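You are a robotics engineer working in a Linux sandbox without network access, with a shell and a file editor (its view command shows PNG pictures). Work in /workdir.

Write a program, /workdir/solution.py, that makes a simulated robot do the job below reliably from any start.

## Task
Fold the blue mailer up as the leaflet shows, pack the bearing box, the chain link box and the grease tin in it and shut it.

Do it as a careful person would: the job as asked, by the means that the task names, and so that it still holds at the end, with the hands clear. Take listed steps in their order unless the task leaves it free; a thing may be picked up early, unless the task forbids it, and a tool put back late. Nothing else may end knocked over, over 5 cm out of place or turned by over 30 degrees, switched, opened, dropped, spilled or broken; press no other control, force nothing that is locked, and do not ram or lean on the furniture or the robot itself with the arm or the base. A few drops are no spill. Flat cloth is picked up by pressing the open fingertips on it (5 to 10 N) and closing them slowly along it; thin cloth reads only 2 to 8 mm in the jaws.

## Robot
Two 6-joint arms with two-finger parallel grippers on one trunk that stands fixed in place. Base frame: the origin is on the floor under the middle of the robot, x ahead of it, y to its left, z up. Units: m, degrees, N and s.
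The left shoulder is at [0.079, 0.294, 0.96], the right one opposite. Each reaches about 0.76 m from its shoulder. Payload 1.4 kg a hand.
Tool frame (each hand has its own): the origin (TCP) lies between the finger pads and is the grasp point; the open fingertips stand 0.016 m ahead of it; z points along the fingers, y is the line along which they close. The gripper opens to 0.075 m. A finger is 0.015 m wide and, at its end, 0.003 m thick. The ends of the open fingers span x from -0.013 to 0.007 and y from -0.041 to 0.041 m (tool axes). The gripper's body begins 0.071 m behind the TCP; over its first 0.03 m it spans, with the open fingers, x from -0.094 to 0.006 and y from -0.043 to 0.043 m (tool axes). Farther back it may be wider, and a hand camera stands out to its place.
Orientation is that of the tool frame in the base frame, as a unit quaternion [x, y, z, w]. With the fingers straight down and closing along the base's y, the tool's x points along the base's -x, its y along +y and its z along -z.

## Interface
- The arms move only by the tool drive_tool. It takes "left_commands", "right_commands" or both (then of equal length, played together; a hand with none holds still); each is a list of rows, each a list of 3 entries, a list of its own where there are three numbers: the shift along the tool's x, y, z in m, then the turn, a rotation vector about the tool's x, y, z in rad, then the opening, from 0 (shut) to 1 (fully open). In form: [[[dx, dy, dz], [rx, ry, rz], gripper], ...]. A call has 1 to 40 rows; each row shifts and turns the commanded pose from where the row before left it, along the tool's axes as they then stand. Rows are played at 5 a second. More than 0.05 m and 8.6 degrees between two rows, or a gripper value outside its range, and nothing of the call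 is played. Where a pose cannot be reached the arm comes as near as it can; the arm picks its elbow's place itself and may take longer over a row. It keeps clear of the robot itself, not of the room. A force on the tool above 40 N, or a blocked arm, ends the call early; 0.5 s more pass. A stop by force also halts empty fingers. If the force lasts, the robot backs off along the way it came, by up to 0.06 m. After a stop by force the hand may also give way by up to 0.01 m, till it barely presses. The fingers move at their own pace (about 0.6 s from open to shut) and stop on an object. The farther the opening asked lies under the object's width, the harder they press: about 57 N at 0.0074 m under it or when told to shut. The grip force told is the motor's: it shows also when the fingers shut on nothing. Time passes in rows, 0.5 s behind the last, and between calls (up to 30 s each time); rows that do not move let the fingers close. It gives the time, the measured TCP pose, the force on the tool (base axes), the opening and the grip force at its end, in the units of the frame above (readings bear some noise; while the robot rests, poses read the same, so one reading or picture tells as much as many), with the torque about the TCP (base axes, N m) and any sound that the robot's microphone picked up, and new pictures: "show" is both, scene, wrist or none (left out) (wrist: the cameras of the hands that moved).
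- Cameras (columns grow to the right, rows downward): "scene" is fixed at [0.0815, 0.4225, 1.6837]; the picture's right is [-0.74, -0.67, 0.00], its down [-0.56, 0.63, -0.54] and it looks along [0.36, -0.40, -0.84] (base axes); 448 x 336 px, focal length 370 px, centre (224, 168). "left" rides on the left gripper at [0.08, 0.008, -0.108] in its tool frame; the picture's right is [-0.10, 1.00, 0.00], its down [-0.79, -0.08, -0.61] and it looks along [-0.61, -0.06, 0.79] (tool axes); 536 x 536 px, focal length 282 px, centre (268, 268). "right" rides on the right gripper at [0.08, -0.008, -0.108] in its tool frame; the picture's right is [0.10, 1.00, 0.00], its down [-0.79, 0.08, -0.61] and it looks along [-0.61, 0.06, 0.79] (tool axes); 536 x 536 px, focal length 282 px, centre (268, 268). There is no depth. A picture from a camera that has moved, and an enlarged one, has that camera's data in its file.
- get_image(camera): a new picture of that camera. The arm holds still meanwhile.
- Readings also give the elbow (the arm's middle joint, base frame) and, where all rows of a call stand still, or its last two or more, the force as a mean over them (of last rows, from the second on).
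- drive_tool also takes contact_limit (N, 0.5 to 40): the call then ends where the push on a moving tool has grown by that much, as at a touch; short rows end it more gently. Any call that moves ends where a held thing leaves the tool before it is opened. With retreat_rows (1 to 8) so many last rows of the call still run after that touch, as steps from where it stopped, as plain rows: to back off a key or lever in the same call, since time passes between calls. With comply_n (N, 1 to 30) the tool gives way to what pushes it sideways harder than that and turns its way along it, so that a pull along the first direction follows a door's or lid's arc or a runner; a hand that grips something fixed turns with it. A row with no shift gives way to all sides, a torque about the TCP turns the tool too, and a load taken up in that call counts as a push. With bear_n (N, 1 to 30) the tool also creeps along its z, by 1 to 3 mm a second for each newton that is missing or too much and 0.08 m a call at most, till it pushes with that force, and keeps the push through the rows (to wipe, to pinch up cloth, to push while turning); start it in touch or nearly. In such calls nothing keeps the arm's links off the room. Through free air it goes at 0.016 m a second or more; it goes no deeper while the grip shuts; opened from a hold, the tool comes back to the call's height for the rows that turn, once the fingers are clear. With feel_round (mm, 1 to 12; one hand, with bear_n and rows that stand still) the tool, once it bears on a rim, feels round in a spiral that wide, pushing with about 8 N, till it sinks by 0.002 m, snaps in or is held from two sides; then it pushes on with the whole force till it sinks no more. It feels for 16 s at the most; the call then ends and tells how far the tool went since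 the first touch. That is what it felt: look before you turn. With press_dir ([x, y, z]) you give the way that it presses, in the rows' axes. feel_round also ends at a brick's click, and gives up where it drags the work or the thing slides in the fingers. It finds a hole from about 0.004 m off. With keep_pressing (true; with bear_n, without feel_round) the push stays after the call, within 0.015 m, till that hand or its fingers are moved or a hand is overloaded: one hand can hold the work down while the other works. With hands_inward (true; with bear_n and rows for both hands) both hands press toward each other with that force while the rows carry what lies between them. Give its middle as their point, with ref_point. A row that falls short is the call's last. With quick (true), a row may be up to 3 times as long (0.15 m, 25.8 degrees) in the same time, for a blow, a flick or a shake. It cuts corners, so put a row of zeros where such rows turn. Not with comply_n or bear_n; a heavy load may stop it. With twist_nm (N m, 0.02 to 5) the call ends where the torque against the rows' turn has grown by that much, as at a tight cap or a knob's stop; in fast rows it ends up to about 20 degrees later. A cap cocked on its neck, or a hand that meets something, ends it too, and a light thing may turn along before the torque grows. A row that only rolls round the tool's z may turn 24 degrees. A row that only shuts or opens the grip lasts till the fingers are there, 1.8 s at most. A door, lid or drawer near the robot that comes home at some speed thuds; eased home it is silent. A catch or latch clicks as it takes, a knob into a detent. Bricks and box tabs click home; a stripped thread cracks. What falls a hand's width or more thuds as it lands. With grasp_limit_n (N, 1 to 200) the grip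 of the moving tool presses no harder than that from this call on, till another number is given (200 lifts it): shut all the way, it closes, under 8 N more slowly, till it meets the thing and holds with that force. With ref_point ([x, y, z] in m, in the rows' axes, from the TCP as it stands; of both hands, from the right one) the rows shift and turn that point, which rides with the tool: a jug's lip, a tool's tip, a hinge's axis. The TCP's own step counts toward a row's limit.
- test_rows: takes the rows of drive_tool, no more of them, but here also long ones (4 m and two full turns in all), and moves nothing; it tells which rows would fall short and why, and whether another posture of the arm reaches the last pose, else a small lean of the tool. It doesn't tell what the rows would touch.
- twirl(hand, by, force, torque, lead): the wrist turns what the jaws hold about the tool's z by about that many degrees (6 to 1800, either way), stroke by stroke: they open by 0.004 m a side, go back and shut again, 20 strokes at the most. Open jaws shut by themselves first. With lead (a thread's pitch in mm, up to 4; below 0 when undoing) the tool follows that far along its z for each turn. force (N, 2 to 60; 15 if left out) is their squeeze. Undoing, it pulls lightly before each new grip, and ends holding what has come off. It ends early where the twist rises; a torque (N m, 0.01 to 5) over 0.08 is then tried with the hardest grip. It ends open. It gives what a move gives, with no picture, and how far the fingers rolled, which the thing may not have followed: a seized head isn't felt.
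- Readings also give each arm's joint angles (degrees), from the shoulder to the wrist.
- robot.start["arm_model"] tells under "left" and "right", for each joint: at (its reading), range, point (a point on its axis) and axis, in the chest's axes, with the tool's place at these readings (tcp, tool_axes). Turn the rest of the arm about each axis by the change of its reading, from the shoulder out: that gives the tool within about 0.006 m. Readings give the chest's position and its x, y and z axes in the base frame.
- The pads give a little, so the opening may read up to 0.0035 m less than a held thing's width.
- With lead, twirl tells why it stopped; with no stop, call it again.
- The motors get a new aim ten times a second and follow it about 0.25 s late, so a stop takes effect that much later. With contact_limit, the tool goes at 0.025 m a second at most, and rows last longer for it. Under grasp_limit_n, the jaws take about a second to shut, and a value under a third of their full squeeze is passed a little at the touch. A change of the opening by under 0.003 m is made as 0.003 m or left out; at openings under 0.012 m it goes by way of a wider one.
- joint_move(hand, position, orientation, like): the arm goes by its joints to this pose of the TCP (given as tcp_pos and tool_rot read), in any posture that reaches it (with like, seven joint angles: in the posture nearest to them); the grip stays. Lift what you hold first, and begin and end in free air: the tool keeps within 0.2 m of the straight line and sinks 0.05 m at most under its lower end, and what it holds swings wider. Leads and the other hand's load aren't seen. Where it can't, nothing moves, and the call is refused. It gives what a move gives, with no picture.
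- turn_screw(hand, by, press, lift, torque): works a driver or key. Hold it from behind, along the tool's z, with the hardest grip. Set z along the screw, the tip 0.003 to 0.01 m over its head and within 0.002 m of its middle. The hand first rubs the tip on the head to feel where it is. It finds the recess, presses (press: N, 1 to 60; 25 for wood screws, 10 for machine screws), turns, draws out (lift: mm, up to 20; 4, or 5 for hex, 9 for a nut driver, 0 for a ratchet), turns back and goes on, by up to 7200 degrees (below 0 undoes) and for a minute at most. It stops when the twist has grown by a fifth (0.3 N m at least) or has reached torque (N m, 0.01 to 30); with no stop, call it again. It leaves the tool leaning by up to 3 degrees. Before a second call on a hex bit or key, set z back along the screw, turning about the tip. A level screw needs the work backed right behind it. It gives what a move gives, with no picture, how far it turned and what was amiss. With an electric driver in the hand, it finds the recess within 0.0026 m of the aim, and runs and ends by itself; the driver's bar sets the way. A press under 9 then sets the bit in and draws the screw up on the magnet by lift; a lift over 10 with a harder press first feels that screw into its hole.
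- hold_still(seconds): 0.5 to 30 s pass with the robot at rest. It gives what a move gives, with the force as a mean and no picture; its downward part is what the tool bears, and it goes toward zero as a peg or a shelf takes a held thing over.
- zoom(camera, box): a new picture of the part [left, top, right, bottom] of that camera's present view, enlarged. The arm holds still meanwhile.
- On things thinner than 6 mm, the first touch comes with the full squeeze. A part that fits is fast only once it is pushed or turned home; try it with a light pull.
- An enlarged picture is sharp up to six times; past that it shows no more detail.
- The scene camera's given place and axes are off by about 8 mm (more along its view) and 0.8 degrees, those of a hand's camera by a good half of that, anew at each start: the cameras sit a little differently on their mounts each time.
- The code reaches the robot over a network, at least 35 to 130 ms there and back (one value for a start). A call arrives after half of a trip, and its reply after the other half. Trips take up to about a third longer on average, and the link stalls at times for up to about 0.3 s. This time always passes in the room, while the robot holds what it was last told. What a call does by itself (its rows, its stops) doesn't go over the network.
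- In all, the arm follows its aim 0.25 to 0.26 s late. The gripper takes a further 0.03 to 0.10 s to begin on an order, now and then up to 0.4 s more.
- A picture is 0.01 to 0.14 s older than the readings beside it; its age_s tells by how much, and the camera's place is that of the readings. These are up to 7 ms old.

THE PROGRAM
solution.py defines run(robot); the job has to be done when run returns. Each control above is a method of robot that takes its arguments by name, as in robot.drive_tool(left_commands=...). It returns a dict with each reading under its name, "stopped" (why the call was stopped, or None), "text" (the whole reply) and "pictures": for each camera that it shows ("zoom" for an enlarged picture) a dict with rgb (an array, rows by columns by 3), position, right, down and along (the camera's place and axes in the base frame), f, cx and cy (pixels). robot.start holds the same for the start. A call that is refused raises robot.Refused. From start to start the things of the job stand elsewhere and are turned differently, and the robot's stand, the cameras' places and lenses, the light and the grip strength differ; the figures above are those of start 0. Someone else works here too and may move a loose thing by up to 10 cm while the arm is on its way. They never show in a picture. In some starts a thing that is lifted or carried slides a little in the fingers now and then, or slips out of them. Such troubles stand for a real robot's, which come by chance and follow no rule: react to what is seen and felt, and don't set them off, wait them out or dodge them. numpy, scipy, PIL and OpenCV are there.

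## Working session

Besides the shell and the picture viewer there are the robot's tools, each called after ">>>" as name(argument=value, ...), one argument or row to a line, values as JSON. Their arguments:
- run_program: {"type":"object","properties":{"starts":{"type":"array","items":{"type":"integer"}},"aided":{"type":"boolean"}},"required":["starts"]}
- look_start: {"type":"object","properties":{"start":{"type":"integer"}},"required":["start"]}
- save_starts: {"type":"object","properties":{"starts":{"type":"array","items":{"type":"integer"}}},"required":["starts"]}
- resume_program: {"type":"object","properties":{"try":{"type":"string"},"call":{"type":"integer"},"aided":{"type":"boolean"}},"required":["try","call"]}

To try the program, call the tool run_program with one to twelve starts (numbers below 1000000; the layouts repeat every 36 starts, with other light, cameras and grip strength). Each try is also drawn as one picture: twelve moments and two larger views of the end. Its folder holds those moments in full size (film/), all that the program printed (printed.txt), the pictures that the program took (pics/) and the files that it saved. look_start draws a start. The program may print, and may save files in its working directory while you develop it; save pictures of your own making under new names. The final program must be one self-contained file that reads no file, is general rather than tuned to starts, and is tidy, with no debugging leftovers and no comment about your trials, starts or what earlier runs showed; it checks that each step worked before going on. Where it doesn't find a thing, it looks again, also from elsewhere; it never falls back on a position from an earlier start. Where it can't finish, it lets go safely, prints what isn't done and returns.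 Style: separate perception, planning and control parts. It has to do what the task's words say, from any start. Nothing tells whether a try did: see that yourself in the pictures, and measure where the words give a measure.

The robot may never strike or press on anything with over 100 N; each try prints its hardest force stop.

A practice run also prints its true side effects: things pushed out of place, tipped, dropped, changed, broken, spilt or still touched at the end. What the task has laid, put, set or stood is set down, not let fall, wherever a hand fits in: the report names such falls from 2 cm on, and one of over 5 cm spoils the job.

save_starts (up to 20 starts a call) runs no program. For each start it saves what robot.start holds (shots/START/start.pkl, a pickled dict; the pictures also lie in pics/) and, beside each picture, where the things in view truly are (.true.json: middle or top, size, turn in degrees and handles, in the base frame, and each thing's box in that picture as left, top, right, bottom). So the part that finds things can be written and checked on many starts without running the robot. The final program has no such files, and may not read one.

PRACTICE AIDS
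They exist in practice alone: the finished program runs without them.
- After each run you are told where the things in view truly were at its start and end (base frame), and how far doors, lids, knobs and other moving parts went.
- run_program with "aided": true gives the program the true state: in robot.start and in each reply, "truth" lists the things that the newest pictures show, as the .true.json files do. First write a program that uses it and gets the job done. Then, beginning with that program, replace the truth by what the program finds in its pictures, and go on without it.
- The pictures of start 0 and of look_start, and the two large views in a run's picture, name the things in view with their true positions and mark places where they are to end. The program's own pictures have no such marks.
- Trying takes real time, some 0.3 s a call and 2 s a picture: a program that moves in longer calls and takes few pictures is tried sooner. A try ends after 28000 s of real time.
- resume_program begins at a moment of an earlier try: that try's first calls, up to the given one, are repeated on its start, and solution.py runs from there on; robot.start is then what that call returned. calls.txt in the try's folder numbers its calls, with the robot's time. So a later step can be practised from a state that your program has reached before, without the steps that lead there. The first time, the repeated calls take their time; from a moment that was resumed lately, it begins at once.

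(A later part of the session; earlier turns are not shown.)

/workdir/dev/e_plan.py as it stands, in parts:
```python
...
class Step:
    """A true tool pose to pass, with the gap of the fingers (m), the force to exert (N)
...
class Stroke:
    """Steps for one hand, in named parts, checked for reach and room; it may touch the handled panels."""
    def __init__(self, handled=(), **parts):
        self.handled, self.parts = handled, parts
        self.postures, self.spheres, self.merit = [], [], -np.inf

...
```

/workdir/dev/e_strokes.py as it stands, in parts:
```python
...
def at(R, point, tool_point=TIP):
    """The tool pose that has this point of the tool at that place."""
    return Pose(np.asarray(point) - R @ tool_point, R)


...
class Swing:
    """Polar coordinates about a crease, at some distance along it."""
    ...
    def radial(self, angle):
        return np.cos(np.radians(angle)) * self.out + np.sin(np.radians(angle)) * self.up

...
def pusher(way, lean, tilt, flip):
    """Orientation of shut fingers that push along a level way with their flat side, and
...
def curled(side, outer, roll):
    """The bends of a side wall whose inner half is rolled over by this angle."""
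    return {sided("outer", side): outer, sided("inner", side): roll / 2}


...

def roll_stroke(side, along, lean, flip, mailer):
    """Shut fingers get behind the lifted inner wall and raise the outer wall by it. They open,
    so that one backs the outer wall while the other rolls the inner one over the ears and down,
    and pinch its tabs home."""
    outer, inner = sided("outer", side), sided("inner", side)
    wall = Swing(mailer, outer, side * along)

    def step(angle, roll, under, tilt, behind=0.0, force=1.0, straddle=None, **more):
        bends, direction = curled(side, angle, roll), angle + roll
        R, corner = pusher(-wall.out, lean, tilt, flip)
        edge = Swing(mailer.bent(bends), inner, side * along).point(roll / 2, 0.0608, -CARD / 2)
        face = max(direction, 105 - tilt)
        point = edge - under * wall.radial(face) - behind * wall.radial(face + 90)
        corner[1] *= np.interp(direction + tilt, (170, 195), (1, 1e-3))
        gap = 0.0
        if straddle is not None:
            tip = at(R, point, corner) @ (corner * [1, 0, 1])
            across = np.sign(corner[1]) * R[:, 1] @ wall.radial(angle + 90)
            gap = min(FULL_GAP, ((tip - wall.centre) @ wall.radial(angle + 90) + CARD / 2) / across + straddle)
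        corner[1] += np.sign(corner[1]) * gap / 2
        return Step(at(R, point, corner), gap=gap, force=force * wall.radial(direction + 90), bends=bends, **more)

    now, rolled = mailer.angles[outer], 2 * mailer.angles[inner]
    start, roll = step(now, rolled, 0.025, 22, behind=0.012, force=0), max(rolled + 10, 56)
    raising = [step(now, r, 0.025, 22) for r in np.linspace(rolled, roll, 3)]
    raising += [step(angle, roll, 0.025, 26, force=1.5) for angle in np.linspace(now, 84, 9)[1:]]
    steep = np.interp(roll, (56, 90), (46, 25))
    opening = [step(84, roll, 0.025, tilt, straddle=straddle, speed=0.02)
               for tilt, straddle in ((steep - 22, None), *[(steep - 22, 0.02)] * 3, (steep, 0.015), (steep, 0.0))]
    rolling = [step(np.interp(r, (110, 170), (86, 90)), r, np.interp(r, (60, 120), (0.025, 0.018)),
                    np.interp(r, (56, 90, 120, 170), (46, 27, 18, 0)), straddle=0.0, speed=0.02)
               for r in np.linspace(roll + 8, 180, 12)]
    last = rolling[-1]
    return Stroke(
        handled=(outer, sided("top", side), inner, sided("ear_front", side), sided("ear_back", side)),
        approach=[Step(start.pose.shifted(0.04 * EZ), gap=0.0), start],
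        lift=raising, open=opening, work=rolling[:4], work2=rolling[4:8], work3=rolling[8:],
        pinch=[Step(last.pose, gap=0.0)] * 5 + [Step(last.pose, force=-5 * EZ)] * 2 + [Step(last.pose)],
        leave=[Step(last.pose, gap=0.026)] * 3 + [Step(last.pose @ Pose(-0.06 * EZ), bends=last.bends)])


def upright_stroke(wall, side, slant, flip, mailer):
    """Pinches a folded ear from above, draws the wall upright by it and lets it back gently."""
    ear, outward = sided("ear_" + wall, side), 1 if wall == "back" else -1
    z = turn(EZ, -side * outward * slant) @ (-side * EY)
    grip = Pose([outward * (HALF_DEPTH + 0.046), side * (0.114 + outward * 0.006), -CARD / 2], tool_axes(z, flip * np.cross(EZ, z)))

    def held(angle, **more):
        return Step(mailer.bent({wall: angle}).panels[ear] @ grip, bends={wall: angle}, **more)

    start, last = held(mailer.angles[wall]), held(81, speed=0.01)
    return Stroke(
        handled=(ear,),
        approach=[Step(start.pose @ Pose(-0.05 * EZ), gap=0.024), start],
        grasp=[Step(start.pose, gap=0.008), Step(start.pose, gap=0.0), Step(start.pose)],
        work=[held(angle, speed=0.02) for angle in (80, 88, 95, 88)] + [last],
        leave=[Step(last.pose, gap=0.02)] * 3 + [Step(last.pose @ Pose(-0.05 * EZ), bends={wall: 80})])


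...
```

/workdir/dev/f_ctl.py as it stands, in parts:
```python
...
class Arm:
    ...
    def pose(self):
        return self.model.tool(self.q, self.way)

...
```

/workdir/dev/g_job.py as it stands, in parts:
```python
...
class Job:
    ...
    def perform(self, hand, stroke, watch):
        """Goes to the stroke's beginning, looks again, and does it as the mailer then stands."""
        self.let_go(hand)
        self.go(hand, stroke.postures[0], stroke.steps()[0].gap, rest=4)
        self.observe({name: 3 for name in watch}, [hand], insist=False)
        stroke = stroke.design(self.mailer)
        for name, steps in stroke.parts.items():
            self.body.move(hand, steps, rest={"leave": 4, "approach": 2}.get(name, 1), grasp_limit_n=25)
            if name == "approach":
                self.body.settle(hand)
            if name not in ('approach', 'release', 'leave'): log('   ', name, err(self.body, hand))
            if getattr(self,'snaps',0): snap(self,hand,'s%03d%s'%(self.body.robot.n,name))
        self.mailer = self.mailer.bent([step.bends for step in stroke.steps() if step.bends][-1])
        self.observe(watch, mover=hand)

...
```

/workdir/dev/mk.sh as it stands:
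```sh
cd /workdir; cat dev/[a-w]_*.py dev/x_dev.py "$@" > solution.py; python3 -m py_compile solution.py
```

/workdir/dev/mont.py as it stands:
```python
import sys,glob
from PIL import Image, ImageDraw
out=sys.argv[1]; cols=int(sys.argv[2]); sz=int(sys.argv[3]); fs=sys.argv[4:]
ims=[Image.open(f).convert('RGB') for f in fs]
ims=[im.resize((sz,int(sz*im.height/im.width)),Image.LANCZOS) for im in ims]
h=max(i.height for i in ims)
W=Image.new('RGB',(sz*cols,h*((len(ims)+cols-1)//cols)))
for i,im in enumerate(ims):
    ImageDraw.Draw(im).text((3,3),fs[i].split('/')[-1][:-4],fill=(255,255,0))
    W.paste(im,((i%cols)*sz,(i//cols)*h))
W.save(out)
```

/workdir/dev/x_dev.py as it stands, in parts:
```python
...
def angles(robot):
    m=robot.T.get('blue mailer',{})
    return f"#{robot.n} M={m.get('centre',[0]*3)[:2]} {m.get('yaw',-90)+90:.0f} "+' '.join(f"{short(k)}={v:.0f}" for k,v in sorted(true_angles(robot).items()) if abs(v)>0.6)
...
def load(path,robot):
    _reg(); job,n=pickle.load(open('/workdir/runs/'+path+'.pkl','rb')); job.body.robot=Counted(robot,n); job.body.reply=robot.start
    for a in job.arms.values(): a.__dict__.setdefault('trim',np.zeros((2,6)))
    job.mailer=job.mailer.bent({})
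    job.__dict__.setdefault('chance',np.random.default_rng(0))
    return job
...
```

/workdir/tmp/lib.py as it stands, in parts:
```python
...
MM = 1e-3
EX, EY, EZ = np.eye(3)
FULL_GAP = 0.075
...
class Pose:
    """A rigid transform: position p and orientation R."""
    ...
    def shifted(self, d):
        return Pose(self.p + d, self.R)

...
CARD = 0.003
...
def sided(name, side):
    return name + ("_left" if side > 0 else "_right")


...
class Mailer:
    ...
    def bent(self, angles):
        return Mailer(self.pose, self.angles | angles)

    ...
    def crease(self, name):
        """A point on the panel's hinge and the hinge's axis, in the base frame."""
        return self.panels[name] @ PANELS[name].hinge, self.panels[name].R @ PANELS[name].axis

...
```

```bash
cd /workdir; cat dev/d_see.py
```

```text
# =============================================================================
# Perception
# =============================================================================

class View:
    """A picture with its lens; pose is the camera's place in the base frame, and slack says
    how many times less sure that is than for an arm that hangs free."""

    def __init__(self, picture, pose=None, blockers=np.zeros((0, 4)), slack=1):
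        self.blockers, self.slack = blockers, slack
        self.rgb = np.asarray(picture["rgb"])
        self.f, self.centre = picture["f"], np.array([picture["cx"], picture["cy"]])
        self.size = np.array(self.rgb.shape[1::-1])
        self.pose = picture_pose(picture) if pose is None else pose
        self.smooth = cv2.GaussianBlur(self.rgb.astype("f4"), (0, 0), 0.7)
        r, g, b = np.moveaxis(self.smooth, -1, 0)
        self.blue = ((b - r > 0.3 * b + 4) & (b > g) & (b > 25)).astype("f4")
        self.chroma = b - r

    def taken_from(self, pose, blockers):
        """The same lens at another place, to work out what it would show."""
        view = copy(self)
        view.pose, view.blockers = pose, blockers
        return view

    def pixels(self, local):
        """Pixels of points given in the camera's frame."""
        return self.centre + self.f * local[..., :2] / np.maximum(local[..., 2:], 1e-3)

    def project(self, points):
        return self.pixels(self.pose.inverse() @ points)

    def shows(self, pixels, border=4):
        return np.all((pixels > border) & (pixels < self.size - border), -1)

    def rays(self, pixels):
        """Rays through these pixels, in the camera's frame, each one unit deep."""
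        pixels = np.asarray(pixels, float)
        return np.concatenate([(pixels - self.centre) / self.f, np.ones(pixels.shape[:-1] + (1,))], -1)

    def hidden(self, points):
        """Whether one of the robot's arms stands before these points."""
        sight = points - self.pose.p
        reach = np.linalg.norm(sight, axis=1)[:, None]
        centres = self.blockers[:, :3] - self.pose.p
        along = (sight / reach) @ centres.T
        aside = (centres ** 2).sum(1) - along ** 2
        return ((along > 0.03) & (along < reach) & (aside < (self.blockers[:, 3] + 0.004) ** 2)).any(1)

    def on_plane(self, pixels, height):
        """Where the rays through these pixels meet the level plane at this height."""
        rays = self.rays(pixels) @ self.pose.R.T
        return self.pose.p + rays * (height - self.pose.p[2]) / np.minimum(rays[..., 2:], -1e-3)

    def pixel_jacobian(self, local):
        """Change of the pixels for a shift of points in the camera's frame."""
        jac = np.zeros((len(local), 2, 3))
        jac[:, 0, 0] = jac[:, 1, 1] = self.f / local[:, 2]
        jac[:, :, 2] = -self.f * local[:, :2] / local[:, 2:] ** 2
        return jac


def sample(image, pixels):
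    return map_coordinates(image, [pixels[..., 1] - 0.5, pixels[..., 0] - 0.5], order=1, mode="nearest")


def edge_normals(view, local, along, outward):
    """Unit normals in the picture of edges given in the camera's frame."""
    jac = view.pixel_jacobian(local)
    tangent = np.einsum("nij,nj->ni", jac, along)
    normal = np.c_[tangent[:, 1], -tangent[:, 0]]
    normal /= np.linalg.norm(normal, axis=1)[:, None] + 1e-9
    return normal * np.sign(np.einsum("ni,nij,nj->n", normal, jac, outward))[:, None], jac


def find_rim(view, pixels, normal, reach):
    """Along each normal, the offset at which blue card gives way to the bench."""
    red, blue = view.smooth[..., 0], view.smooth[..., 2]
    step = 0.25 if reach < 5 else 0.5
    offsets = np.arange(-reach, reach + 0.01, step)
    n = normal[:, None]
    line = pixels[:, None] + offsets[:, None] * n
    if reach >= 5:
        score = sample(view.blue, line - 1.5 * n) - sample(view.blue, line + 1.5 * n)
        score *= sample(red, line + 5 * n) > sample(blue, line + 5 * n) * 0.95
        score *= 16 * (1 - 0.4 * np.abs(offsets) / reach)
    else:
        score = sample(blue, line - 0.6 * n) - sample(blue, line + 0.6 * n)
    rows, best = np.arange(len(pixels)), score.argmax(1)
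    found = (score[rows, best] > 7) & (best > 0) & (best < len(offsets) - 1) & view.shows(pixels)
    offset = offsets[best]
    if reach < 5:
        k = np.clip(best, 1, len(offsets) - 2)
        a, b, c = score[rows, k - 1], score[rows, k], score[rows, k + 1]
        offset = offset + step * np.clip(0.5 * (a - c) / (a - 2 * b + c - 1e-9), -1, 1)
        edge = pixels + offset[:, None] * normal
        found &= sample(view.blue, edge - 2.5 * normal) > 0.9
        found &= sample(red, edge + 2.5 * normal) > 0.85 * sample(blue, edge + 2.5 * normal)
    return offset, found


def fit_flat_blank(view, guess):
    """The camera's pose in the flat blank's frame and its information matrix, or None."""
    points, outward = FLAT_RIM
    camera = guess
    for reach in (40, 25, 14, 8, 5, 4, 2.5, 2.5):
        to_camera = camera.inverse()
        local = to_camera @ points
        normal, jac = edge_normals(view, local, np.cross(outward, EZ) @ camera.R, outward @ camera.R)
        offset, found = find_rim(view, view.pixels(local), normal, reach)
        found &= local[:, 2] > 0.03
        if found.sum() < 40:
            return None
        slope = -np.einsum("ni,nij->nj", normal, jac)[found] @ to_camera.R
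        rows = np.c_[slope, np.cross(points[found] - camera.p, slope)]
        step, scale = np.zeros(6), max(0.4, reach / 6)
        for k in range(6):
            weight = 1 / (1 + ((offset[found] - rows @ step) / (scale * (4 if k < 2 else 1))) ** 2)
            info = rows.T @ (rows * weight[:, None])
            step = np.linalg.solve(info + np.diag([1e3] * 3 + [1e2] * 3), rows.T @ (weight * offset[found]))
        camera = Pose(camera.p + step[:3], exp_rot(step[3:]) @ camera.R)
    close = np.abs(offset[found] - rows @ step) < 0.6
    if close.sum() < 60 or close.mean() < 0.75:
        return None
    return camera, info / 0.6 ** 2


def locate_flat_blank(views, height):
    """A rough pose of the flat blank from a search over the whole bench, or None."""
    cell = 0.005
    xs, ys = np.arange(-0.1, 1.1, cell), np.arange(-0.6, 0.9, cell)
    grid = np.stack(np.meshgrid(xs, ys, [height], indexing="ij"), -1)[:, :, 0]
    evidence = np.zeros(grid.shape[:2], "f4")
    for view in views:
        pixels = view.project(grid)
        seen = view.shows(pixels, 1)
        bench = (view.smooth[..., 0] > 1.12 * view.smooth[..., 2] + 2).astype("f4")
        evidence += seen * (sample(view.blue, pixels) - sample(bench, pixels))
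    evidence = np.clip(evidence, -1, 1)
    half, best = 66, (0.0, None)
    for yaw in np.arange(-180, 180, 3.0):
        shape = np.zeros((2 * half + 1,) * 2, "u1")
        for panel in PANELS.values():
            corners = (panel.outline @ turn(EZ, yaw).T)[:, 1::-1] / cell + half
            cv2.fillPoly(shape, [np.round(corners * 16).astype("i4")], 1, shift=4)
        template = 2.0 * shape - cv2.dilate(shape, np.ones((9, 9), "u1"))
        score = cv2.matchTemplate(evidence, template.astype("f4"), cv2.TM_CCORR) / np.abs(template).sum()
        i, j = np.unravel_index(score.argmax(), score.shape)
        if score[i, j] > best[0]:
            best = score[i, j], Pose(grid[i + half, j + half], turn(EZ, yaw))
    return best[1] if best[0] > 0.3 else None


class EdgeSet:
    """The borders between blue and not blue that a view should show of the mailer."""

    def __init__(self, view, camera, mailer, names=PANELS):
        owners = np.array([name for name in names for _ in EDGES[name][0]])
        points = np.vstack([mailer.panels[name] @ EDGES[name][0] for name in names])
        along = np.vstack([EDGES[name][1] @ mailer.panels[name].R.T for name in names])
        local = camera.inverse() @ points
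        keep = (local[:, 2] > 0.04) & view.shows(view.pixels(local)) & ~view.hidden(points)
        owners, points, along, local = owners[keep], points[keep], along[keep], local[keep]
        pixels, jac = view.pixels(local), view.pixel_jacobian(local) @ camera.R.T
        tangent = np.einsum("nij,nj->ni", jac, along)
        length = np.linalg.norm(tangent, axis=1)
        normal = np.c_[tangent[:, 1], -tangent[:, 0]] / (length[:, None] + 1e-9)
        probes = np.vstack([pixels + k * normal for k in (0, -2.2, -0.5, 0.5, 2.2)])
        depth, blue = mailer.cast(camera.p, view.rays(probes) @ camera.R.T)
        depth, blue = depth.reshape(5, -1), blue.reshape(5, -1)
        keep = (depth[0] > local[:, 2] - 0.003) & (length * local[:, 2] > 0.25 * view.f)
        keep &= (blue[1] == blue[2]) & (blue[2] != blue[3]) & (blue[3] == blue[4])
        self.view, self.owners, self.points, self.pixels = view, owners[keep], points[keep], pixels[keep]
        self.normal = normal[keep] * np.where(blue[1][keep], 1, -1)[:, None]
        self.slope = np.einsum("ni,nij->nj", self.normal, jac[keep])

    def search(self, reach):
        """Along each normal, the offset in pixels of the border that the picture shows."""
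        offsets = np.arange(-reach - 1, reach + 1.01, 0.5)
        line = self.pixels[:, None] + offsets[:, None] * self.normal[:, None]
        chroma, blue = sample(self.view.chroma, line), sample(self.view.blue, line)
        drop = chroma[:, :-4] - chroma[:, 4:]
        drop *= (blue[:, :-4] > 0.5) & (chroma[:, 4:] < 0.62 * chroma[:, :-4])
        offsets = offsets[2:-2]
        score = np.sqrt(np.maximum(drop, 0)) * (1 - 0.45 * np.abs(offsets) / reach)
        rows, best = np.arange(len(line)), score.argmax(1)
        around = np.clip(best[:, None] + np.arange(-2, 3), 0, len(offsets) - 1)
        weight = np.maximum(chroma[:, 1:-3] - chroma[:, 3:-1], 0)[rows[:, None], around] ** 2 + 1e-6
        return (weight * offsets[around]).sum(1) / weight.sum(1), drop[rows, best] > 9

    def support(self, reach=2.0):
        offset, found = self.search(reach + 1)
        return found & (np.abs(offset) < reach)


class Sighting:
    """A fit of the mailer to some views: its merit, the share of its edges that show, and
    how unsure, in degrees, each fitted crease and, in m, its place still are."""

    def __init__(self, mailer, edge_sets, doubt, shift):
        self.mailer, self.doubt, self.shift = mailer, doubt, shift
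        self.owners = np.concatenate([edges.owners for edges in edge_sets])
        self.shown = np.concatenate([edges.support() for edges in edge_sets])
        self.merit = self.shown.sum() - 0.5 * np.sum(~self.shown)

    def share(self, name=None):
        """The share of the edges that show, of those that move with this crease or of all."""
        chosen = self.shown[np.isin(self.owners, carried_by(name))] if name else self.shown
        return chosen.sum() / (len(chosen) + 2)

    def unsure(self, spread):
        """Those of the creases in spread, and the floor, that the pictures leave in doubt."""
        names = [name for name, doubt in self.doubt.items()
                 if spread[name] > 3 and (doubt > 2.5 or self.share(name) < 0.5)]
        return names + ["floor"] * bool(self.share() < 0.55 or self.shift > 0.002)


def pixel_rates(mailer, names, owners, points, slope):
    """How edge points move in the picture as the mailer shifts and turns and these creases bend."""
    rates = [slope[:, 0], slope[:, 1], np.cross(points - mailer.pose.p, slope)[:, 2]]
    for name in names:
        hinges = [mailer.crease(panel) for panel in PANELS if crease_of(panel) == name]
        rates.append(np.isin(owners, carried_by(name)) * sum(np.cross(points - hinge, slope) @ axis for hinge, axis in hinges))
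    return np.transpose(rates)


def fit_mailer(views, guess, spread, shift=0.01, reaches=(24, 14, 8, 5, 3, 3), panels=PANELS):
    """Fits the mailer's place, and the creases named in spread (degrees), to these panels' edges."""
    names = list(spread)
    first = 3 + len(names)
    firmness = 1 / np.r_[shift, shift, 8 * shift, np.radians(list(spread.values())),
                         np.kron([view.slack for view in views], [0.0006] * 3 + [np.radians(0.2)] * 3)] ** 2
    change = np.zeros(len(firmness))

    def state():
        pose = Pose(guess.pose.p + [*change[:2], 0], exp_rot(change[2] * EZ) @ guess.pose.R)
        bends = {name: guess.angles[name] + np.degrees(d) for name, d in zip(names, change[3:])}
        fitted = Mailer(pose, guess.angles | bends)
        cameras = [Pose(view.pose.p + d[:3], exp_rot(d[3:]) @ view.pose.R)
                   for view, d in zip(views, change[first:].reshape(-1, 6))]
        return fitted, [EdgeSet(view, camera, fitted, panels) for view, camera in zip(views, cameras)]

    for reach in reaches:
        mailer, edge_sets = state()
        rows, misses = [], []
        for k, edges in enumerate(edge_sets):
            offset, found = edges.search(reach)
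            points, slope = edges.points[found], edges.slope[found]
            block = np.zeros((len(points), len(change)))
            block[:, :first] = pixel_rates(mailer, names, edges.owners[found], points, slope)
            block[:, first + 6 * k:first + 6 * k + 6] = -np.c_[slope, np.cross(points - edges.view.pose.p, slope)]
            rows.append(block)
            misses.append(offset[found])
        rows, misses = np.vstack(rows), np.concatenate(misses)
        step, scale = np.zeros(len(change)), max(0.7, reach / 5)
        for k in range(7):
            weight = 1 / (1 + ((misses - rows @ step) / (scale * max(1, 4 - k))) ** 2) / (2 * scale) ** 2
            info = rows.T @ (rows * weight[:, None]) + np.diag(firmness)
            step = np.linalg.solve(info, rows.T @ (weight * misses) - firmness * change)
        change += step
    sigma = np.sqrt(np.diag(np.linalg.inv(info)))
    return Sighting(*state(), dict(zip(names, np.degrees(sigma[3:]))), max(*sigma[:2], sigma[2] / 8))


def scan_crease(views, mailer, name, spread):
    """The mailer with this crease at the angle, near the present one, at which its edges show best."""
    def merit(bent):
        total = -0.7 * ((bent.angles[name] - mailer.angles[name]) / spread) ** 2
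        for view in views:
            offset, found = EdgeSet(view, view.pose, bent).search(6)
            total += np.sum(found / (1 + (offset / 3) ** 2) - 0.3)
        return total

    pace = 2.0 if len(carried_by(name)) > 1 else 4.0
    angles = mailer.angles[name] + np.arange(-2.5 * spread, 2.5 * spread + 1, pace)
    return max((mailer.bent({name: angle}) for angle in angles), key=merit)


def track_mailer(views, guess, spread, shift=0.01):
    """Finds the mailer near a guess; the creases with a wide spread are searched one by one."""
    loose = [name for name in CREASES if spread.get(name, 0) > 6]
    steady = [name for name in PANELS if not set(lineage(name)) & set(loose)]
    plain = fit_mailer(views, guess, spread, shift)
    if not loose:
        return plain
    mailer = fit_mailer(views, guess, {n: s for n, s in spread.items() if n in steady}, shift, panels=steady).mailer
    for name in loose:
        mailer = scan_crease(views, mailer, name, spread[name])
    return max(plain, fit_mailer(views, mailer, spread, shift, (8, 5, 3, 3)), key=lambda seen: seen.merit)


FINGERTIPS = np.array([[0.0052, -0.039, 0.0158], [0.0052, 0.039, 0.0158]])


def find_fingertips(views, mount):
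    """Pixels of the two open fingertips: they are what stays dark in all these pictures."""
    brightest = np.max([view.smooth[..., 2] for view in views], 0)
    tips = []
    for expected in views[0].pixels(mount.inverse() @ FINGERTIPS):
        left, top = (expected - [40, 45]).astype(int)
        patch = cv2.resize(brightest[top:top + 100, left:left + 80], None, fx=4, fy=4,
                           interpolation=cv2.INTER_CUBIC)
        light, dark = np.median(patch[:60]), np.percentile(patch[-60:], 10)
        labels = cv2.connectedComponents((patch < (light + dark) / 2).astype("u1"))[1]
        rows, columns = np.nonzero(labels == np.bincount(labels[-1][labels[-1] > 0], minlength=2).argmax())
        if light < 1.4 * dark or len(rows) == 0 or rows.min() < 4 or np.sum(rows == rows.min() + 12) > 44:
            return None
        tips.append([left + (columns[rows < rows.min() + 6].mean() + 0.5) / 4, top + rows.min() / 4])
    return np.array(tips)


class Calibration:
    """Finds both arms' errors from hand-camera pictures of the flat blank.

    Each stay of the blank has its own unknown place; the plane it lies in sets the height."""

    SCATTER = np.diag([0.0005 ** 2] * 3 + [np.radians(0.2) ** 2] * 3)

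    def __init__(self, models, height):
        self.models, self.height = models, height
        self.sightings, self.stays, self.tips = [], [], {}

    def blank(self, stay=-1):
        x, y, yaw = self.stays[stay]
        return Pose([x, y, self.height], exp_rot(yaw * EZ))

    def new_stay(self, pose):
        self.stays.append(np.array([pose.p[0], pose.p[1], np.radians(heading(pose.R[:, 0]))]))

    def add(self, hand, q, way, camera, info):
        """camera and info: what fit_flat_blank gave."""
        lever = np.eye(6)
        lever[:3, 3:] = skew(camera.R @ [0, 0, 0.14])
        covariance = np.linalg.inv(info) + lever @ self.SCATTER @ lever.T
        whiten = np.linalg.cholesky(np.linalg.inv(covariance)).T
        self.sightings.append((hand, q, way, camera, whiten, len(self.stays) - 1))

    def _sighting_rows(self, sighting, count):
        hand, q, way, camera, whiten, stay = sighting
        model, blank = self.models[hand], self.blank(stay)
        ours, seen = model.camera(q, way), blank @ camera
        rows = np.zeros((6, count))
        first = 30 * HANDS.index(hand)
        rows[:, first:first + 30] = model.camera_jacobian(q, way)
        rows[:2, 60 + 3 * stay:62 + 3 * stay] = -np.eye(2)
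        rows[:, 62 + 3 * stay] = -np.r_[np.cross(EZ, seen.p - blank.p), EZ]
        whiten = whiten @ np.kron(np.eye(2), blank.R.T)
        return whiten @ rows, whiten @ np.r_[seen.p - ours.p, log_rot(seen.R @ ours.R.T)]

    def _tip_rows(self, hand, count):
        view, pixels = self.tips[hand]
        mount = self.models[hand].true_mount()
        local = mount.inverse() @ FINGERTIPS
        rows = np.zeros((4, count))
        first = 30 * HANDS.index(hand) + 12
        for i, jac in enumerate(view.pixel_jacobian(local)):
            rows[2 * i:2 * i + 2, first:first + 6] = (
                jac @ mount.R.T @ np.c_[skew(FINGERTIPS[i] - mount.p), -np.eye(3)])
        return rows / 0.4, (pixels - view.pixels(local)).ravel() / 0.4

    def solve(self):
        """Fits everything and returns each sighting's misfit, in standard deviations."""
        count = 60 + 3 * len(self.stays)
        firmness = np.r_[1 / ArmModel.SPREAD ** 2, 1 / ArmModel.SPREAD ** 2, np.ones(count - 60)]
        for round_ in range(5):
            drift = np.concatenate([ArmModel.PRIOR - self.models[hand].errors for hand in HANDS])
            info, pull = np.diag(firmness), firmness * np.r_[drift, np.zeros(count - 60)]
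            blocks = [self._sighting_rows(s, count) for s in self.sightings]
            misfits = [np.linalg.norm(miss) / np.sqrt(6) for _, miss in blocks]
            for rows, miss in blocks + [self._tip_rows(hand, count) for hand in self.tips]:
                weight = 1.0 if round_ < 2 else 1 / (1 + np.mean(miss ** 2) / 4)
                info += weight * rows.T @ rows
                pull += weight * rows.T @ miss
            step = np.linalg.solve(info, pull)
            for i, hand in enumerate(HANDS):
                self.models[hand].errors += step[30 * i:30 * i + 30]
            for i, stay in enumerate(self.stays):
                stay += step[60 + 3 * i:63 + 3 * i]
        return np.array(misfits)
```

```bash
cd /workdir; ls runs/044_start0; cat runs/044_start0/log.txt | cut -c1-260; cat dev/e21.py dev/e23.py; cat dev/show.sh tmp/d.sh
```

```text
c6.pkl
calls.txt
film
film.png
log.txt
pics
printed.txt
s279.pkl
s286approach.png
s288lift.png
s290open.png
s292work.png
s294work2.png
s296work3.png
s298pinch.png
s300leave.png
see279.pkl
see285.pkl
see303.pkl
see305.pkl
see307.pkl
solution.py
  see#279 [0.371 0.236] 4.2 s0.90/270 front=75 back=78 innerL=16(1) 
CHECKPOINT s279 279 t 651.4
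plan left roll_stroke 1 -0.01 26 -1 m22
hold right (array([ 0.   , -0.025,  0.   ]), (40, 25, 0)) 18.9
      #280 M=[0.377, 0.239, 0.742] 5.0 t0
  see#285 [0.372 0.235] 4.6 s0.93/158 innerL=16(1) 
snap s286approach #287 M=[0.377, 0.239] 5 back=79 ebL=86 efL=82 efR=-1 front=76 lid=-1 topL=31 wingL=-1 wingR=-1 tip [ -4.6 227.1   3.2] err [ 0  0 -2] F [0 0 1]
      #288 efL=86 innerL=8 outerL=80 topL=58
    lift err [-2 -2 -2] F [2 3 0]
snap s288lift #289 M=[0.377, 0.239] 5 back=79 ebL=87 ebR=-12 efL=86 efR=-1 front=75 innerL=8 lid=-1 outerL=80 topL=58 wingL=-1 wingR=-1 tip [-7.3 73.  89.5] err [-2 -2 -2] F [2 3 0]
      #290 ebL=89 outerL=87 topL=48
    open err [-1 -2 -3] F [ 2  4 -2]
snap s290open #291 M=[0.377, 0.239] 5 back=79 ebL=89 ebR=-12 efL=88 efR=-1 front=75 innerL=6 lid=-1 outerL=87 topL=48 wingL=-1 tip [ 0.2 85.5 75.2] err [-1 -2 -3] F [ 2  4 -2]
      #292 ebL=97 efL=101 innerL=23 outerL=92 topL=64
    work err [-3  0  0] F [2 2 3]
snap s292work #293 M=[0.377, 0.239] 5 back=79 ebL=97 ebR=-12 efL=101 efR=-1 front=76 innerL=23 lid=-1 outerL=92 topL=64 wingL=-1 wingR=-1 tip [-3.  74.7 59.2] err [-3  0  0] F [2 2 3]
      #294 efL=97 innerL=83 topL=52
    work2 err [4 1 2] F [0 1 5]
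snap s294work2 #295 M=[0.377, 0.239] 5 back=79 ebL=98 ebR=-12 efL=97 efR=-1 front=76 innerL=83 lid=-1 outerL=92 topL=52 wingL=-1 wingR=-1 tip [ 1.1 77.8 36.4] err [4 1 2] F [0 1 5]
      #296 ebL=89 efL=89 innerL=113 topL=47
    work3 err [ 7 -1  9] F [-6 -1 17]
snap s296work3 #297 M=[0.377, 0.239] 5 back=79 ebL=89 ebR=-12 efL=89 efR=-1 front=77 innerL=113 lid=-1 outerL=90 topL=47 wingL=-1 wingR=-1 tip [ 3.1 87.3 31.4] err [ 7 -1  9] F [-6 -1 17]
      #298 innerL=116
    pinch err [ 7 -2  9] F [-5  1 13]
snap s298pinch #299 M=[0.377, 0.239] 5 back=80 ebL=90 ebR=-12 efL=90 efR=-1 front=78 innerL=116 lid=-1 outerL=90 topL=49 wingL=-1 wingR=-1 tip [ 2.6 87.5 29.9] err [ 7 -2  9] F [-5  1 13]
      #300 ebL=86 efL=84 front=79 innerL=70 outerL=68 topL=36
snap s300leave #301 M=[0.377, 0.239] 5 back=80 ebL=86 ebR=-12 efL=84 efR=-1 front=79 innerL=70 lid=-1 outerL=68 topL=36 wingL=-1 wingR=-1 tip [-30.8  89.   72.2] err [ 2 -2 -1] F [ 1  1 -2]
  see#303 [0.369 0.237] 4.1 s0.71/179 efL=81(84) outerL=69 innerL=52(70) 
      #304 innerL=67 outerL=52
  see#305 [0.37  0.236] 3.9 s0.74/315 outerL=132(52) innerL=130(67) ['outer_left', 'inner_left']
  see#307 [0.37  0.235] 4.0 s0.73/608 outerL=49(52) innerL=51(66) ['outer_left']
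CHECKPOINT c6 307 t 721.0
@guarded
def run(robot):
    job=load('043_start0/s277',robot)
    job.observe({'back':5,'front':5})
    job.fold_side(1)
    save('c6',job)
@guarded
def run(robot):
    job=load('038_start0/s244',robot)
    spots = [(x, -y) for y in (25, 40, 55) for x in (0, -8)]
    for wall in ('front','back'):
        stroke=job.first_feasible('left',[upright_designs(wall,1)])
        job.hold_down('right',spots,14,stroke)
        job.perform('left',stroke,{wall:8,sided('ear_'+wall,1):6})
    job.fold_side(1)
cd /workdir; n=$(ls runs | tail -1 | cut -c1-3); for d in runs/${n}_*; do echo "== $d"; cut -c1-${1:-260} $d/log.txt | grep -v "${2:-^@@@}"; grep -v '^$' $d/printed.txt | tail -3; done
# dry-run then build
cd /workdir; sh dev/lib.sh; cat > tmp/t2.py <<EOF
from dry import *
use('$1'); lib.load=lambda p,r:dry(getjob(p)); lib.run(None)
EOF
cd tmp; python3 t2.py 2>&1 | tail -${2:-6} | cut -c1-220; cd ..; sh dev/mk.sh dev/$1
```

```bash
cd /workdir; python3 dev/mont.py tmp/m.png 4 300 runs/044_start0/s28*.png runs/044_start0/s29*.png runs/044_start0/s300leave.png; ls runs/044_start0/film runs/044_start0/pics | head -50
```

```text
runs/044_start0/film:
00_586s.png
01_586s.png
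02_617s.png
03_617s.png
04_617s.png
05_651s.png
06_651s.png
07_687s.png
08_687s.png
09_687s.png
10_721s.png
11_721s.png

runs/044_start0/pics:
330_right.json
330_right.png
331_left.json
331_left.png
332_right.json
332_right.png
338_left.json
338_left.png
340_left.json
340_left.png
342_left.json
342_left.png
344_left.json
344_left.png
347_left.json
347_left.png
349_left.json
349_left.png
351_left.json
351_left.png
353_left.json
353_left.png
355_left.json
355_left.png
356_left.json
356_left.png
357_right.json
357_right.png
359_left.json
359_left.png
361_left.json
361_left.png
```

View /workdir/tmp/m.png

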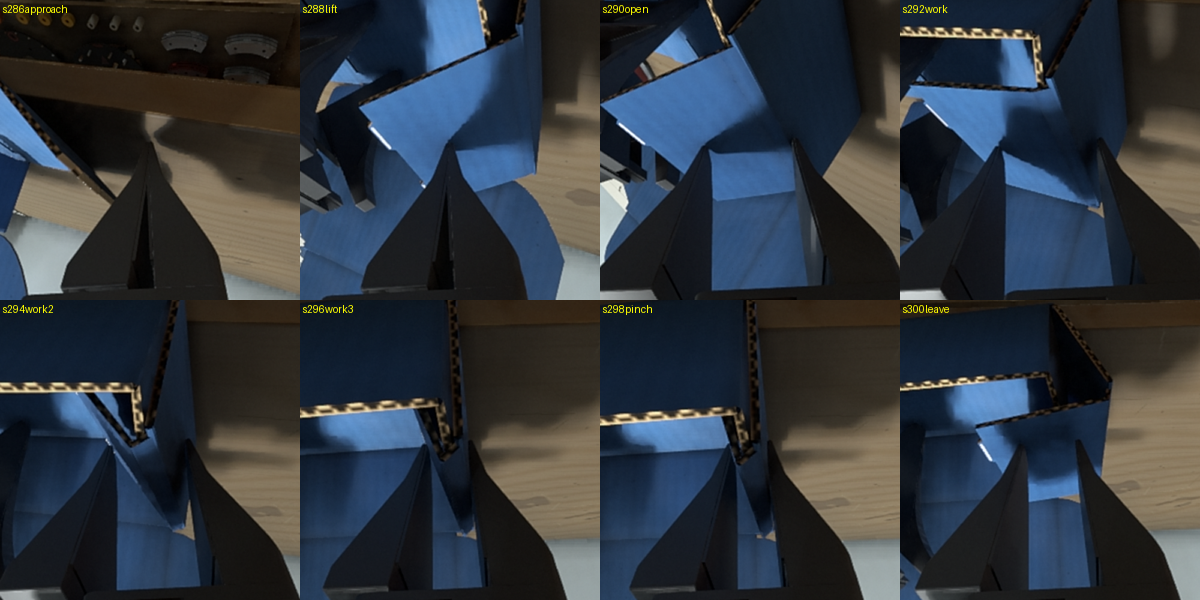

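```bash
cd /workdir; python3 - <<'E'
import sys; sys.path.insert(0,'tmp')
import json,glob
f=glob.glob('shots/0/pics/*scene*.true.json')[0]
for t in json.load(open(f)) if isinstance(json.load(open(f)),list) else json.load(open(f))['things']:
    if 'left inner' in t['name'] or 'left wall top' in t['name'] or 'tuck' in t['name'] or 'inside' in t['name']: print(t)
E
cat tmp/h.py tmp/dry.py
```

```text
{'name': 'blue mailer inside', 'top': [0.492, 0.246, 0.743], 'size': [0.142, 0.086], 'yaw': -85.0}
{'name': 'blue mailer left wall top', 'centre': [0.474, 0.405, 0.741], 'moves': 'turns', 'axis': [1.0, 0.09, 0.0], 'pivot': [0.475, 0.402, 0.741], 'now': 0.0, 'shut_open': [90.0, 0.0], 'box': [101, 263, 132, 290]}
{'name': 'blue mailer left inner wall', 'centre': [0.471, 0.439, 0.741], 'handles': [[0.469, 0.463, 0.741]], 'moves': 'turns', 'axis': [1.0, 0.09, 0.0], 'pivot': [0.474, 0.408, 0.741], 'now': 0.0, 'shut_open': [90.0, 0.0], 'box': [84, 265, 130, 309]}
import sys,pickle,types
sys.path.insert(0,'/workdir/tmp')
import lib
from lib import *
np.set_printoptions(precision=4, suppress=True, linewidth=200)
sys.modules['<run_path>']=lib
lib.log=print
def getjob(p):
    j=pickle.load(open("/workdir/runs/"+p+".pkl","rb"))[0]; j.mailer=j.mailer.bent({}); return j
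from h import *
import lib
def dry(job):
    for a in job.arms.values(): a.__dict__.setdefault('trim',np.zeros((2,6)))
    job.__dict__.setdefault('chance',np.random.default_rng(0))
    class R:
        n=0; T={}; t=0
        def drive_tool(s,**k): s.n+=1; return dict(stopped=None,text='')
    job.body.robot=R(); job.body.reply={'left_force':0,'right_force':0}
    lib.Job.observe=lambda *a,**k:None; lib.Body.settle=lambda *a,**k:None; lib.Arm.learn_lag=lambda *a:None
    lib.save=lambda *a:None; lib.err=lambda *a:''; lib.angles=lambda *a:''; lib.guarded=lambda f:f
    lib.log=lambda *a: None if str(a[0]).startswith('  ') else print(*a)
    return job
lib.guarded=lambda f:f
exec('def logplan'+open('/workdir/dev/x_dev.py').read().split('def logplan')[1].split('def err')[0],lib.__dict__)
def use(f): exec(open('/workdir/dev/'+f).read(),lib.__dict__)
def why(job,hand,design,others=np.zeros((0,4)),thr=14):
    model=job.arms[hand].model; s=design(job.mailer); q=None; gap=0; bends={}; out=[]
    for part,steps in s.parts.items():
      for k,st in enumerate(steps):
        q2=find_posture(model,st.pose,q)
        if q2 is None:
            qq,miss=model.solve(st.pose,q if q is not None else np.r_[0,.6,1.5,1,1.5,0]); out.append(f'{part}{k}:IK{np.degrees(qq).round().astype(int).tolist()}'); q=qq; continue
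        q=q2; gap=gap if st.gap is None else st.gap; bends=st.bends or bends
        S=arm_spheres(model,q,gap); B=job.mailer.bent(bends); n=len(HAND_SPHERES)
        best=min(((cKDTree(B.panels[nm]@p.cloud).query(S[FINGER_END:,:3])[0]-.0015-S[FINGER_END:,3]).min(),nm,int((cKDTree(B.panels[nm]@p.cloud).query(S[FINGER_END:,:3])[0]-S[FINGER_END:,3]).argmin())+FINGER_END) for nm,p in PANELS.items() if nm not in s.handled)
        nm=lambda i:str((HAND_SPHERES[i,:3]*1e3).round().astype(int).tolist()).replace(' ','') if i<n else f'link{i-n}'
        rc=room_clearance(S); rc[:FINGER_END]=3*rc[:FINGER_END]+.012
        lim=np.degrees(np.minimum(q-model.chain.limits[:,0],model.chain.limits[:,1]-q)); lim[2]=(np.degrees(q[2])-22)/1.5
        oc=sphere_distances(S,others)-Space.ARM_MARGIN
        c=[(best[0]*1e3+6,best[1]+nm(best[2])),(rc.min()*1e3+6,'room'+nm(rc.argmin())),(lim.min(),f'j{lim.argmin()}'),(oc.min()*1e3+6,'arm'+nm(oc.argmin()))]
        out+=[f'{part}{k}:{w}={v:.0f}' for v,w in c if v<thr]
    seen=set(); out=[o for o in out if not (o.split(':')[1] in seen or seen.add(o.split(':')[1]))]
    print(design.args,' '.join(out))
lib.snap=lambda *a:None
```

```bash
cd /workdir; python3 - <<'E'
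import re
s=open('dev/e_strokes.py').read()
a=s.index('def roll_stroke'); b=s.index('def upright_stroke')
new='''def roll_stroke(side, along, lean, flip, mailer):
    """Shut fingers get behind the lifted inner wall and raise the outer wall by it. They open, so
    that one backs the outer wall while the other bends the inner one down close to its crease.
    Then they pinch the double wall and iron it downward, till its tabs are home."""
    outer, inner = sided("outer", side), sided("inner", side)
    wall = Swing(mailer, outer, side * along)

    def behind_flap(angle, roll, tilt, behind=0.0, force=1.0, straddle=None, **more):
        bends, direction = curled(side, angle, roll), angle + roll
        R, corner = pusher(-wall.out, lean, tilt, flip)
        edge = Swing(mailer.bent(bends), inner, side * along).point(roll / 2, 0.0608, -CARD / 2)
        face = max(direction, 105 - tilt)
        point = edge - 0.025 * wall.radial(face) - behind * wall.radial(face + 90)
        gap = 0.0
        if straddle is not None:
            tip = at(R, point, corner) @ (corner * [1, 0, 1])
            across = np.sign(corner[1]) * R[:, 1] @ wall.radial(angle + 90)
            gap = min(FULL_GAP, ((tip - wall.centre) @ wall.radial(angle + 90) + CARD / 2) / across + straddle)
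        corner[1] += np.sign(corner[1]) * gap / 2
        return Step(at(R, point, corner), gap=gap, force=force * wall.radial(direction + 90), bends=bends, **more)

    def astride(inward, height, tilt, roll, down=2.0, shut=False):
        """The inner fingertip is so many mm in from the wall's outside, and so high."""
        R, corner = pusher(-wall.out, lean, tilt, flip)
        gap = inward * MM / abs(R[:, 1] @ wall.out)
        corner[1] = np.sign(corner[1]) * gap / 2
        return Step(at(R, wall.point(90, height * MM, inward * MM - CARD / 2), corner), gap=0.0 if shut else gap,
                    force=-down * EZ, speed=0.02, bends=curled(side, 90, roll))

    now, rolled = mailer.angles[outer], 2 * mailer.angles[inner]
    start, roll = behind_flap(now, rolled, 22, behind=0.012, force=0), max(rolled + 10, 56)
    raising = [behind_flap(now, r, 22) for r in np.linspace(rolled, roll, 3)]
    raising += [behind_flap(angle, roll, 26, force=1.5) for angle in np.linspace(now, 84, 9)[1:]]
    steep = np.interp(roll, (56, 90), (46, 35))
    opening = [behind_flap(84, roll, tilt, straddle=straddle, speed=0.02)
               for tilt, straddle in ((steep - 22, None), *[(steep - 22, 0.02)] * 3, (steep, 0.015), (steep, 0.0))]
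    rolling = [astride(*state) for state in ((25, 76, 44, 70), (24, 68, 35, 85), (23, 61, 24, 100, 3),
                                             (21, 55, 14, 125, 4), (17, 51, 6, 150, 4), (13, 49, 0, 170, 4))]
    pinched = astride(10, 49, 0, 180, 4, shut=True)
    low = astride(10, 22, 0, 180, 0, shut=True)
    stroke = Stroke(
        handled=(outer, sided("top", side), inner, sided("ear_front", side), sided("ear_back", side)),
        approach=[Step(start.pose.shifted(0.04 * EZ), gap=0.0), start],
        lift=raising, open=opening, work=rolling[:3], work2=rolling[3:], pinch=[pinched] * 6,
        iron=[astride(10, height, 0, 180, 16, shut=True) for height in (48, 35, 22)] + [low],
        squeeze=[low] * 4,
        leave=[Step(low.pose, gap=0.026)] * 3 + [Step(low.pose @ Pose(-0.06 * EZ), bends=low.bends)])
    stroke.grips = {"pinch": 9, "iron": 9, "squeeze": 30}
    return stroke


'''
open('dev/e_strokes.py','w').write(s[:a]+new+s[b:])
s=open('dev/e_plan.py').read()
s=s.replace("self.handled, self.parts = handled, parts\n","self.handled, self.parts, self.grips = handled, parts, {}\n")
open('dev/e_plan.py','w').write(s)
s=open('dev/g_job.py').read()
s=s.replace("grasp_limit_n=25)","grasp_limit_n=stroke.grips.get(name, 25))")
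open('dev/g_job.py','w').write(s)
E
sh tmp/d.sh e21.py
```

```text
plan left roll_stroke 1 -0.01 26 -1 m16
hold right (array([ 0.   , -0.025,  0.   ]), (40, 25, 0)) 15.7
```

>>> resume_program(
  try="043_start0",
  call=277,
  aided=true,
)

```text
start 0: the program ran to its end; ended at 698 s after 22 calls; force stops 1, the hardest at 50 N; side effects: spares mailer is still touched; spares mailer left side is still touched; spares mailer left roll is still touched; spares mailer left inner is still touched; picture: runs/045_start0/film.png
truly, at the start (base frame, m): blue mailer middle [0.488, 0.246, 0.741], turned -85.0 degrees; bearing box middle [0.511, -0.099, 0.752], turned -27.0 degrees; blue mailer inside top [0.492, 0.246, 0.743], turned -85.0 degrees; chain link box middle [0.473, -0.162, 0.752], turned -34.0 degrees; grease tin middle [0.436, -0.224, 0.753], turned -31.0 degrees; blue mailer front wall middle [0.401, 0.238, 0.741], turned to 0.0 degrees (shut 90.0, open 0.0); blue mailer right front ear middle [0.412, 0.124, 0.741], turned to -0.0 degrees (shut 90.0, open 0.0); blue mailer left front ear middle [0.392, 0.353, 0.741], turned to -0.0 degrees (shut 90.0, open 0.0); blue mailer right outer wall middle [0.499, 0.121, 0.741], turned to -0.0 degrees (shut 90.0, open 0.0); blue mailer right wall top middle [0.502, 0.087, 0.741], turned to 0.0 degrees (shut 90.0, open 0.0); blue mailer left outer wall middle [0.477, 0.37, 0.741], turned to -0.0 degrees (shut 90.0, open 0.0); blue mailer right inner wall middle [0.505, 0.053, 0.741], turned to 0.0 degrees (shut 90.0, open 0.0); blue mailer back wall middle [0.576, 0.254, 0.741], turned to -0.0 degrees (shut 90.0, open 0.0); blue mailer left wall top middle [0.474, 0.405, 0.741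], turned to 0.0 degrees (shut 90.0, open 0.0); blue mailer right back ear middle [0.584, 0.139, 0.741], turned to 0.0 degrees (shut 90.0, open 0.0); blue mailer left inner wall middle [0.471, 0.439, 0.741], turned to 0.0 degrees (shut 90.0, open 0.0)
truly, at the end (base frame, m): blue mailer middle [0.378, 0.239, 0.741], turned -85.0 degrees; bearing box middle [0.511, -0.099, 0.752], turned -27.0 degrees; blue mailer inside top [0.382, 0.24, 0.743], turned -85.0 degrees; chain link box middle [0.473, -0.162, 0.752], turned -34.0 degrees; grease tin middle [0.436, -0.224, 0.753], turned -31.0 degrees; blue mailer left wall top middle [0.37, 0.329, 0.806], turned to 62.4 degrees (shut 90.0, open 0.0); blue mailer left inner wall middle [0.373, 0.296, 0.799], turned to 42.8 degrees (shut 90.0, open 0.0); blue mailer left outer wall middle [0.37, 0.332, 0.773], turned to 90.2 degrees (shut 90.0, open 0.0); blue mailer left back ear middle [0.408, 0.33, 0.776], turned to 94.2 degrees (shut 90.0, open 0.0); blue mailer left front ear middle [0.331, 0.323, 0.777], turned to 96.7 degrees (shut 90.0, open 0.0); blue mailer front wall middle [0.314, 0.234, 0.772], turned to 76.3 degrees (shut 90.0, open 0.0); blue mailer back wall middle [0.44, 0.245, 0.773], turned to 78.9 degrees (shut 90.0, open 0.0); blue mailer left lid wing middle [0.45, 0.351, 0.857], turned to -1.3 degrees (shut 90.0, open 0.0); blue mailer right outer wall middle [0.388, 0.115, 0.742], turned to 0.0 degrees (shut 90.0, open 0.0); blue mailer right front ear middle [0.323, 0.12, 0.771], turned to -1.0 degrees (shut 90.0, open 0.0); blue mailer right back ear middle [0.454, 0.131, 0.77], turned to -11.8 degrees (shut 90.0, open 0.0)
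truly, parts that move: blue mailer front wall turns from 90 (shut) to 0 (open) degrees: 0 at the start, 0 to 76.4 on the way, 76.3 at the end; blue mailer right front ear turns from 90 (shut) to 0 (open) degrees: -0 at the start, -1 to -0 on the way, -1 at the end; blue mailer left front ear turns from 90 (shut) to 0 (open) degrees: -0 at the start, -0 to 108 on the way, 96.7 at the end; blue mailer right outer wall turns from 90 (shut) to 0 (open) degrees: -0 at the start, -0 to -0 on the way, 0 at the end; blue mailer right wall top turns from 90 (shut) to 0 (open) degrees: 0 at the start, -0.1 to 0 on the way, -0.1 at the end; blue mailer left outer wall turns from 90 (shut) to 0 (open) degrees: -0 at the start, -0 to 94.3 on the way, 90.2 at the end; blue mailer right inner wall turns from 90 (shut) to 0 (open) degrees: 0 at the start, 0 to 0 on the way, 0 at the end; blue mailer back wall turns from 90 (shut) to 0 (open) degrees: -0 at the start, -0 to 79.4 on the way, 78.9 at the end
```

```bash
cd /workdir; sh dev/show.sh 220 'settle\|press_stroke\|^hold\|^    [a-z]'; n=$(ls runs | tail -1); python3 dev/mont.py tmp/m.png 4 300 $(ls runs/$n/s[0-9]*.png | tail -8)
```

```text
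== runs/045_start0
  see#279 [0.371 0.236] 4.3 s0.90/270 front=75 back=78 
CHECKPOINT s279 279 t 651.4
plan left roll_stroke 1 -0.01 26 -1 m22
      #280 M=[0.377, 0.239, 0.742] 5.0 t0
  see#285 [0.372 0.235] 4.7 s0.93/158 innerL=16(1) 
snap s287approach #288 M=[0.377, 0.239] 5 back=79 ebL=86 ebR=-12 efL=82 efR=-1 front=76 lid=-1 topL=31 tip [ -6.8 225.5   2.3] err [-2 -1 -2] F [ 0  0 -2]
      #289 efL=84 innerL=9 outerL=75 topL=61
snap s289lift #290 M=[0.377, 0.239] 5 back=79 ebL=86 ebR=-12 efL=85 efR=-1 front=75 innerL=9 lid=-1 outerL=75 topL=61 wingL=-1 tip [-6.1 74.  91.5] err [-2 -1 -2] F [1 3 0]
      #291 efL=88 innerL=6 outerL=84 topL=49
snap s291open #292 M=[0.377, 0.239] 5 back=79 ebR=-12 efL=88 efR=-1 front=75 innerL=6 lid=-1 outerL=84 topL=49 wingL=-1 tip [ 2.5 87.5 77.7] err [0 0 0] F [1 3 1]
      #293 efL=105 innerL=10 outerL=94 topL=58
snap s293work #294 M=[0.378, 0.239] 5 back=79 ebL=110 ebR=-12 efL=105 efR=-1 front=76 innerL=10 lid=-1 outerL=94 topL=58 wingL=-1 tip [ 4.6 80.  68. ] err [ 7 -1 10] F [-1  4 10]
      #295 ebL=114 efL=108 innerL=43
snap s295work2 #296 M=[0.378, 0.239] 5 back=79 ebL=114 ebR=-12 efL=108 efR=-1 front=76 innerL=43 lid=-1 outerL=94 topL=60 wingL=-1 tip [ 6.3 82.3 63.5] err [11 -5 13] F [-2  1 17]
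snap s297pinch #298 M=[0.378, 0.239] 5 back=79 ebR=-12 efL=107 efR=-1 front=76 innerL=44 lid=-1 outerL=94 topL=60 wingL=-1 tip [ 5.9 82.8 62.9] err [10 -4 12] F [-6  0 20]
      #299 efL=97 outerL=90 topL=62
EXC JobFailed('stopped in row 8 (left hand): the force on the tool passed its limit at 50 N (the readings are from after the stop); the commanded pose is now the measured one') [('fold_side', 1839), ('perform', 1677), ('
```

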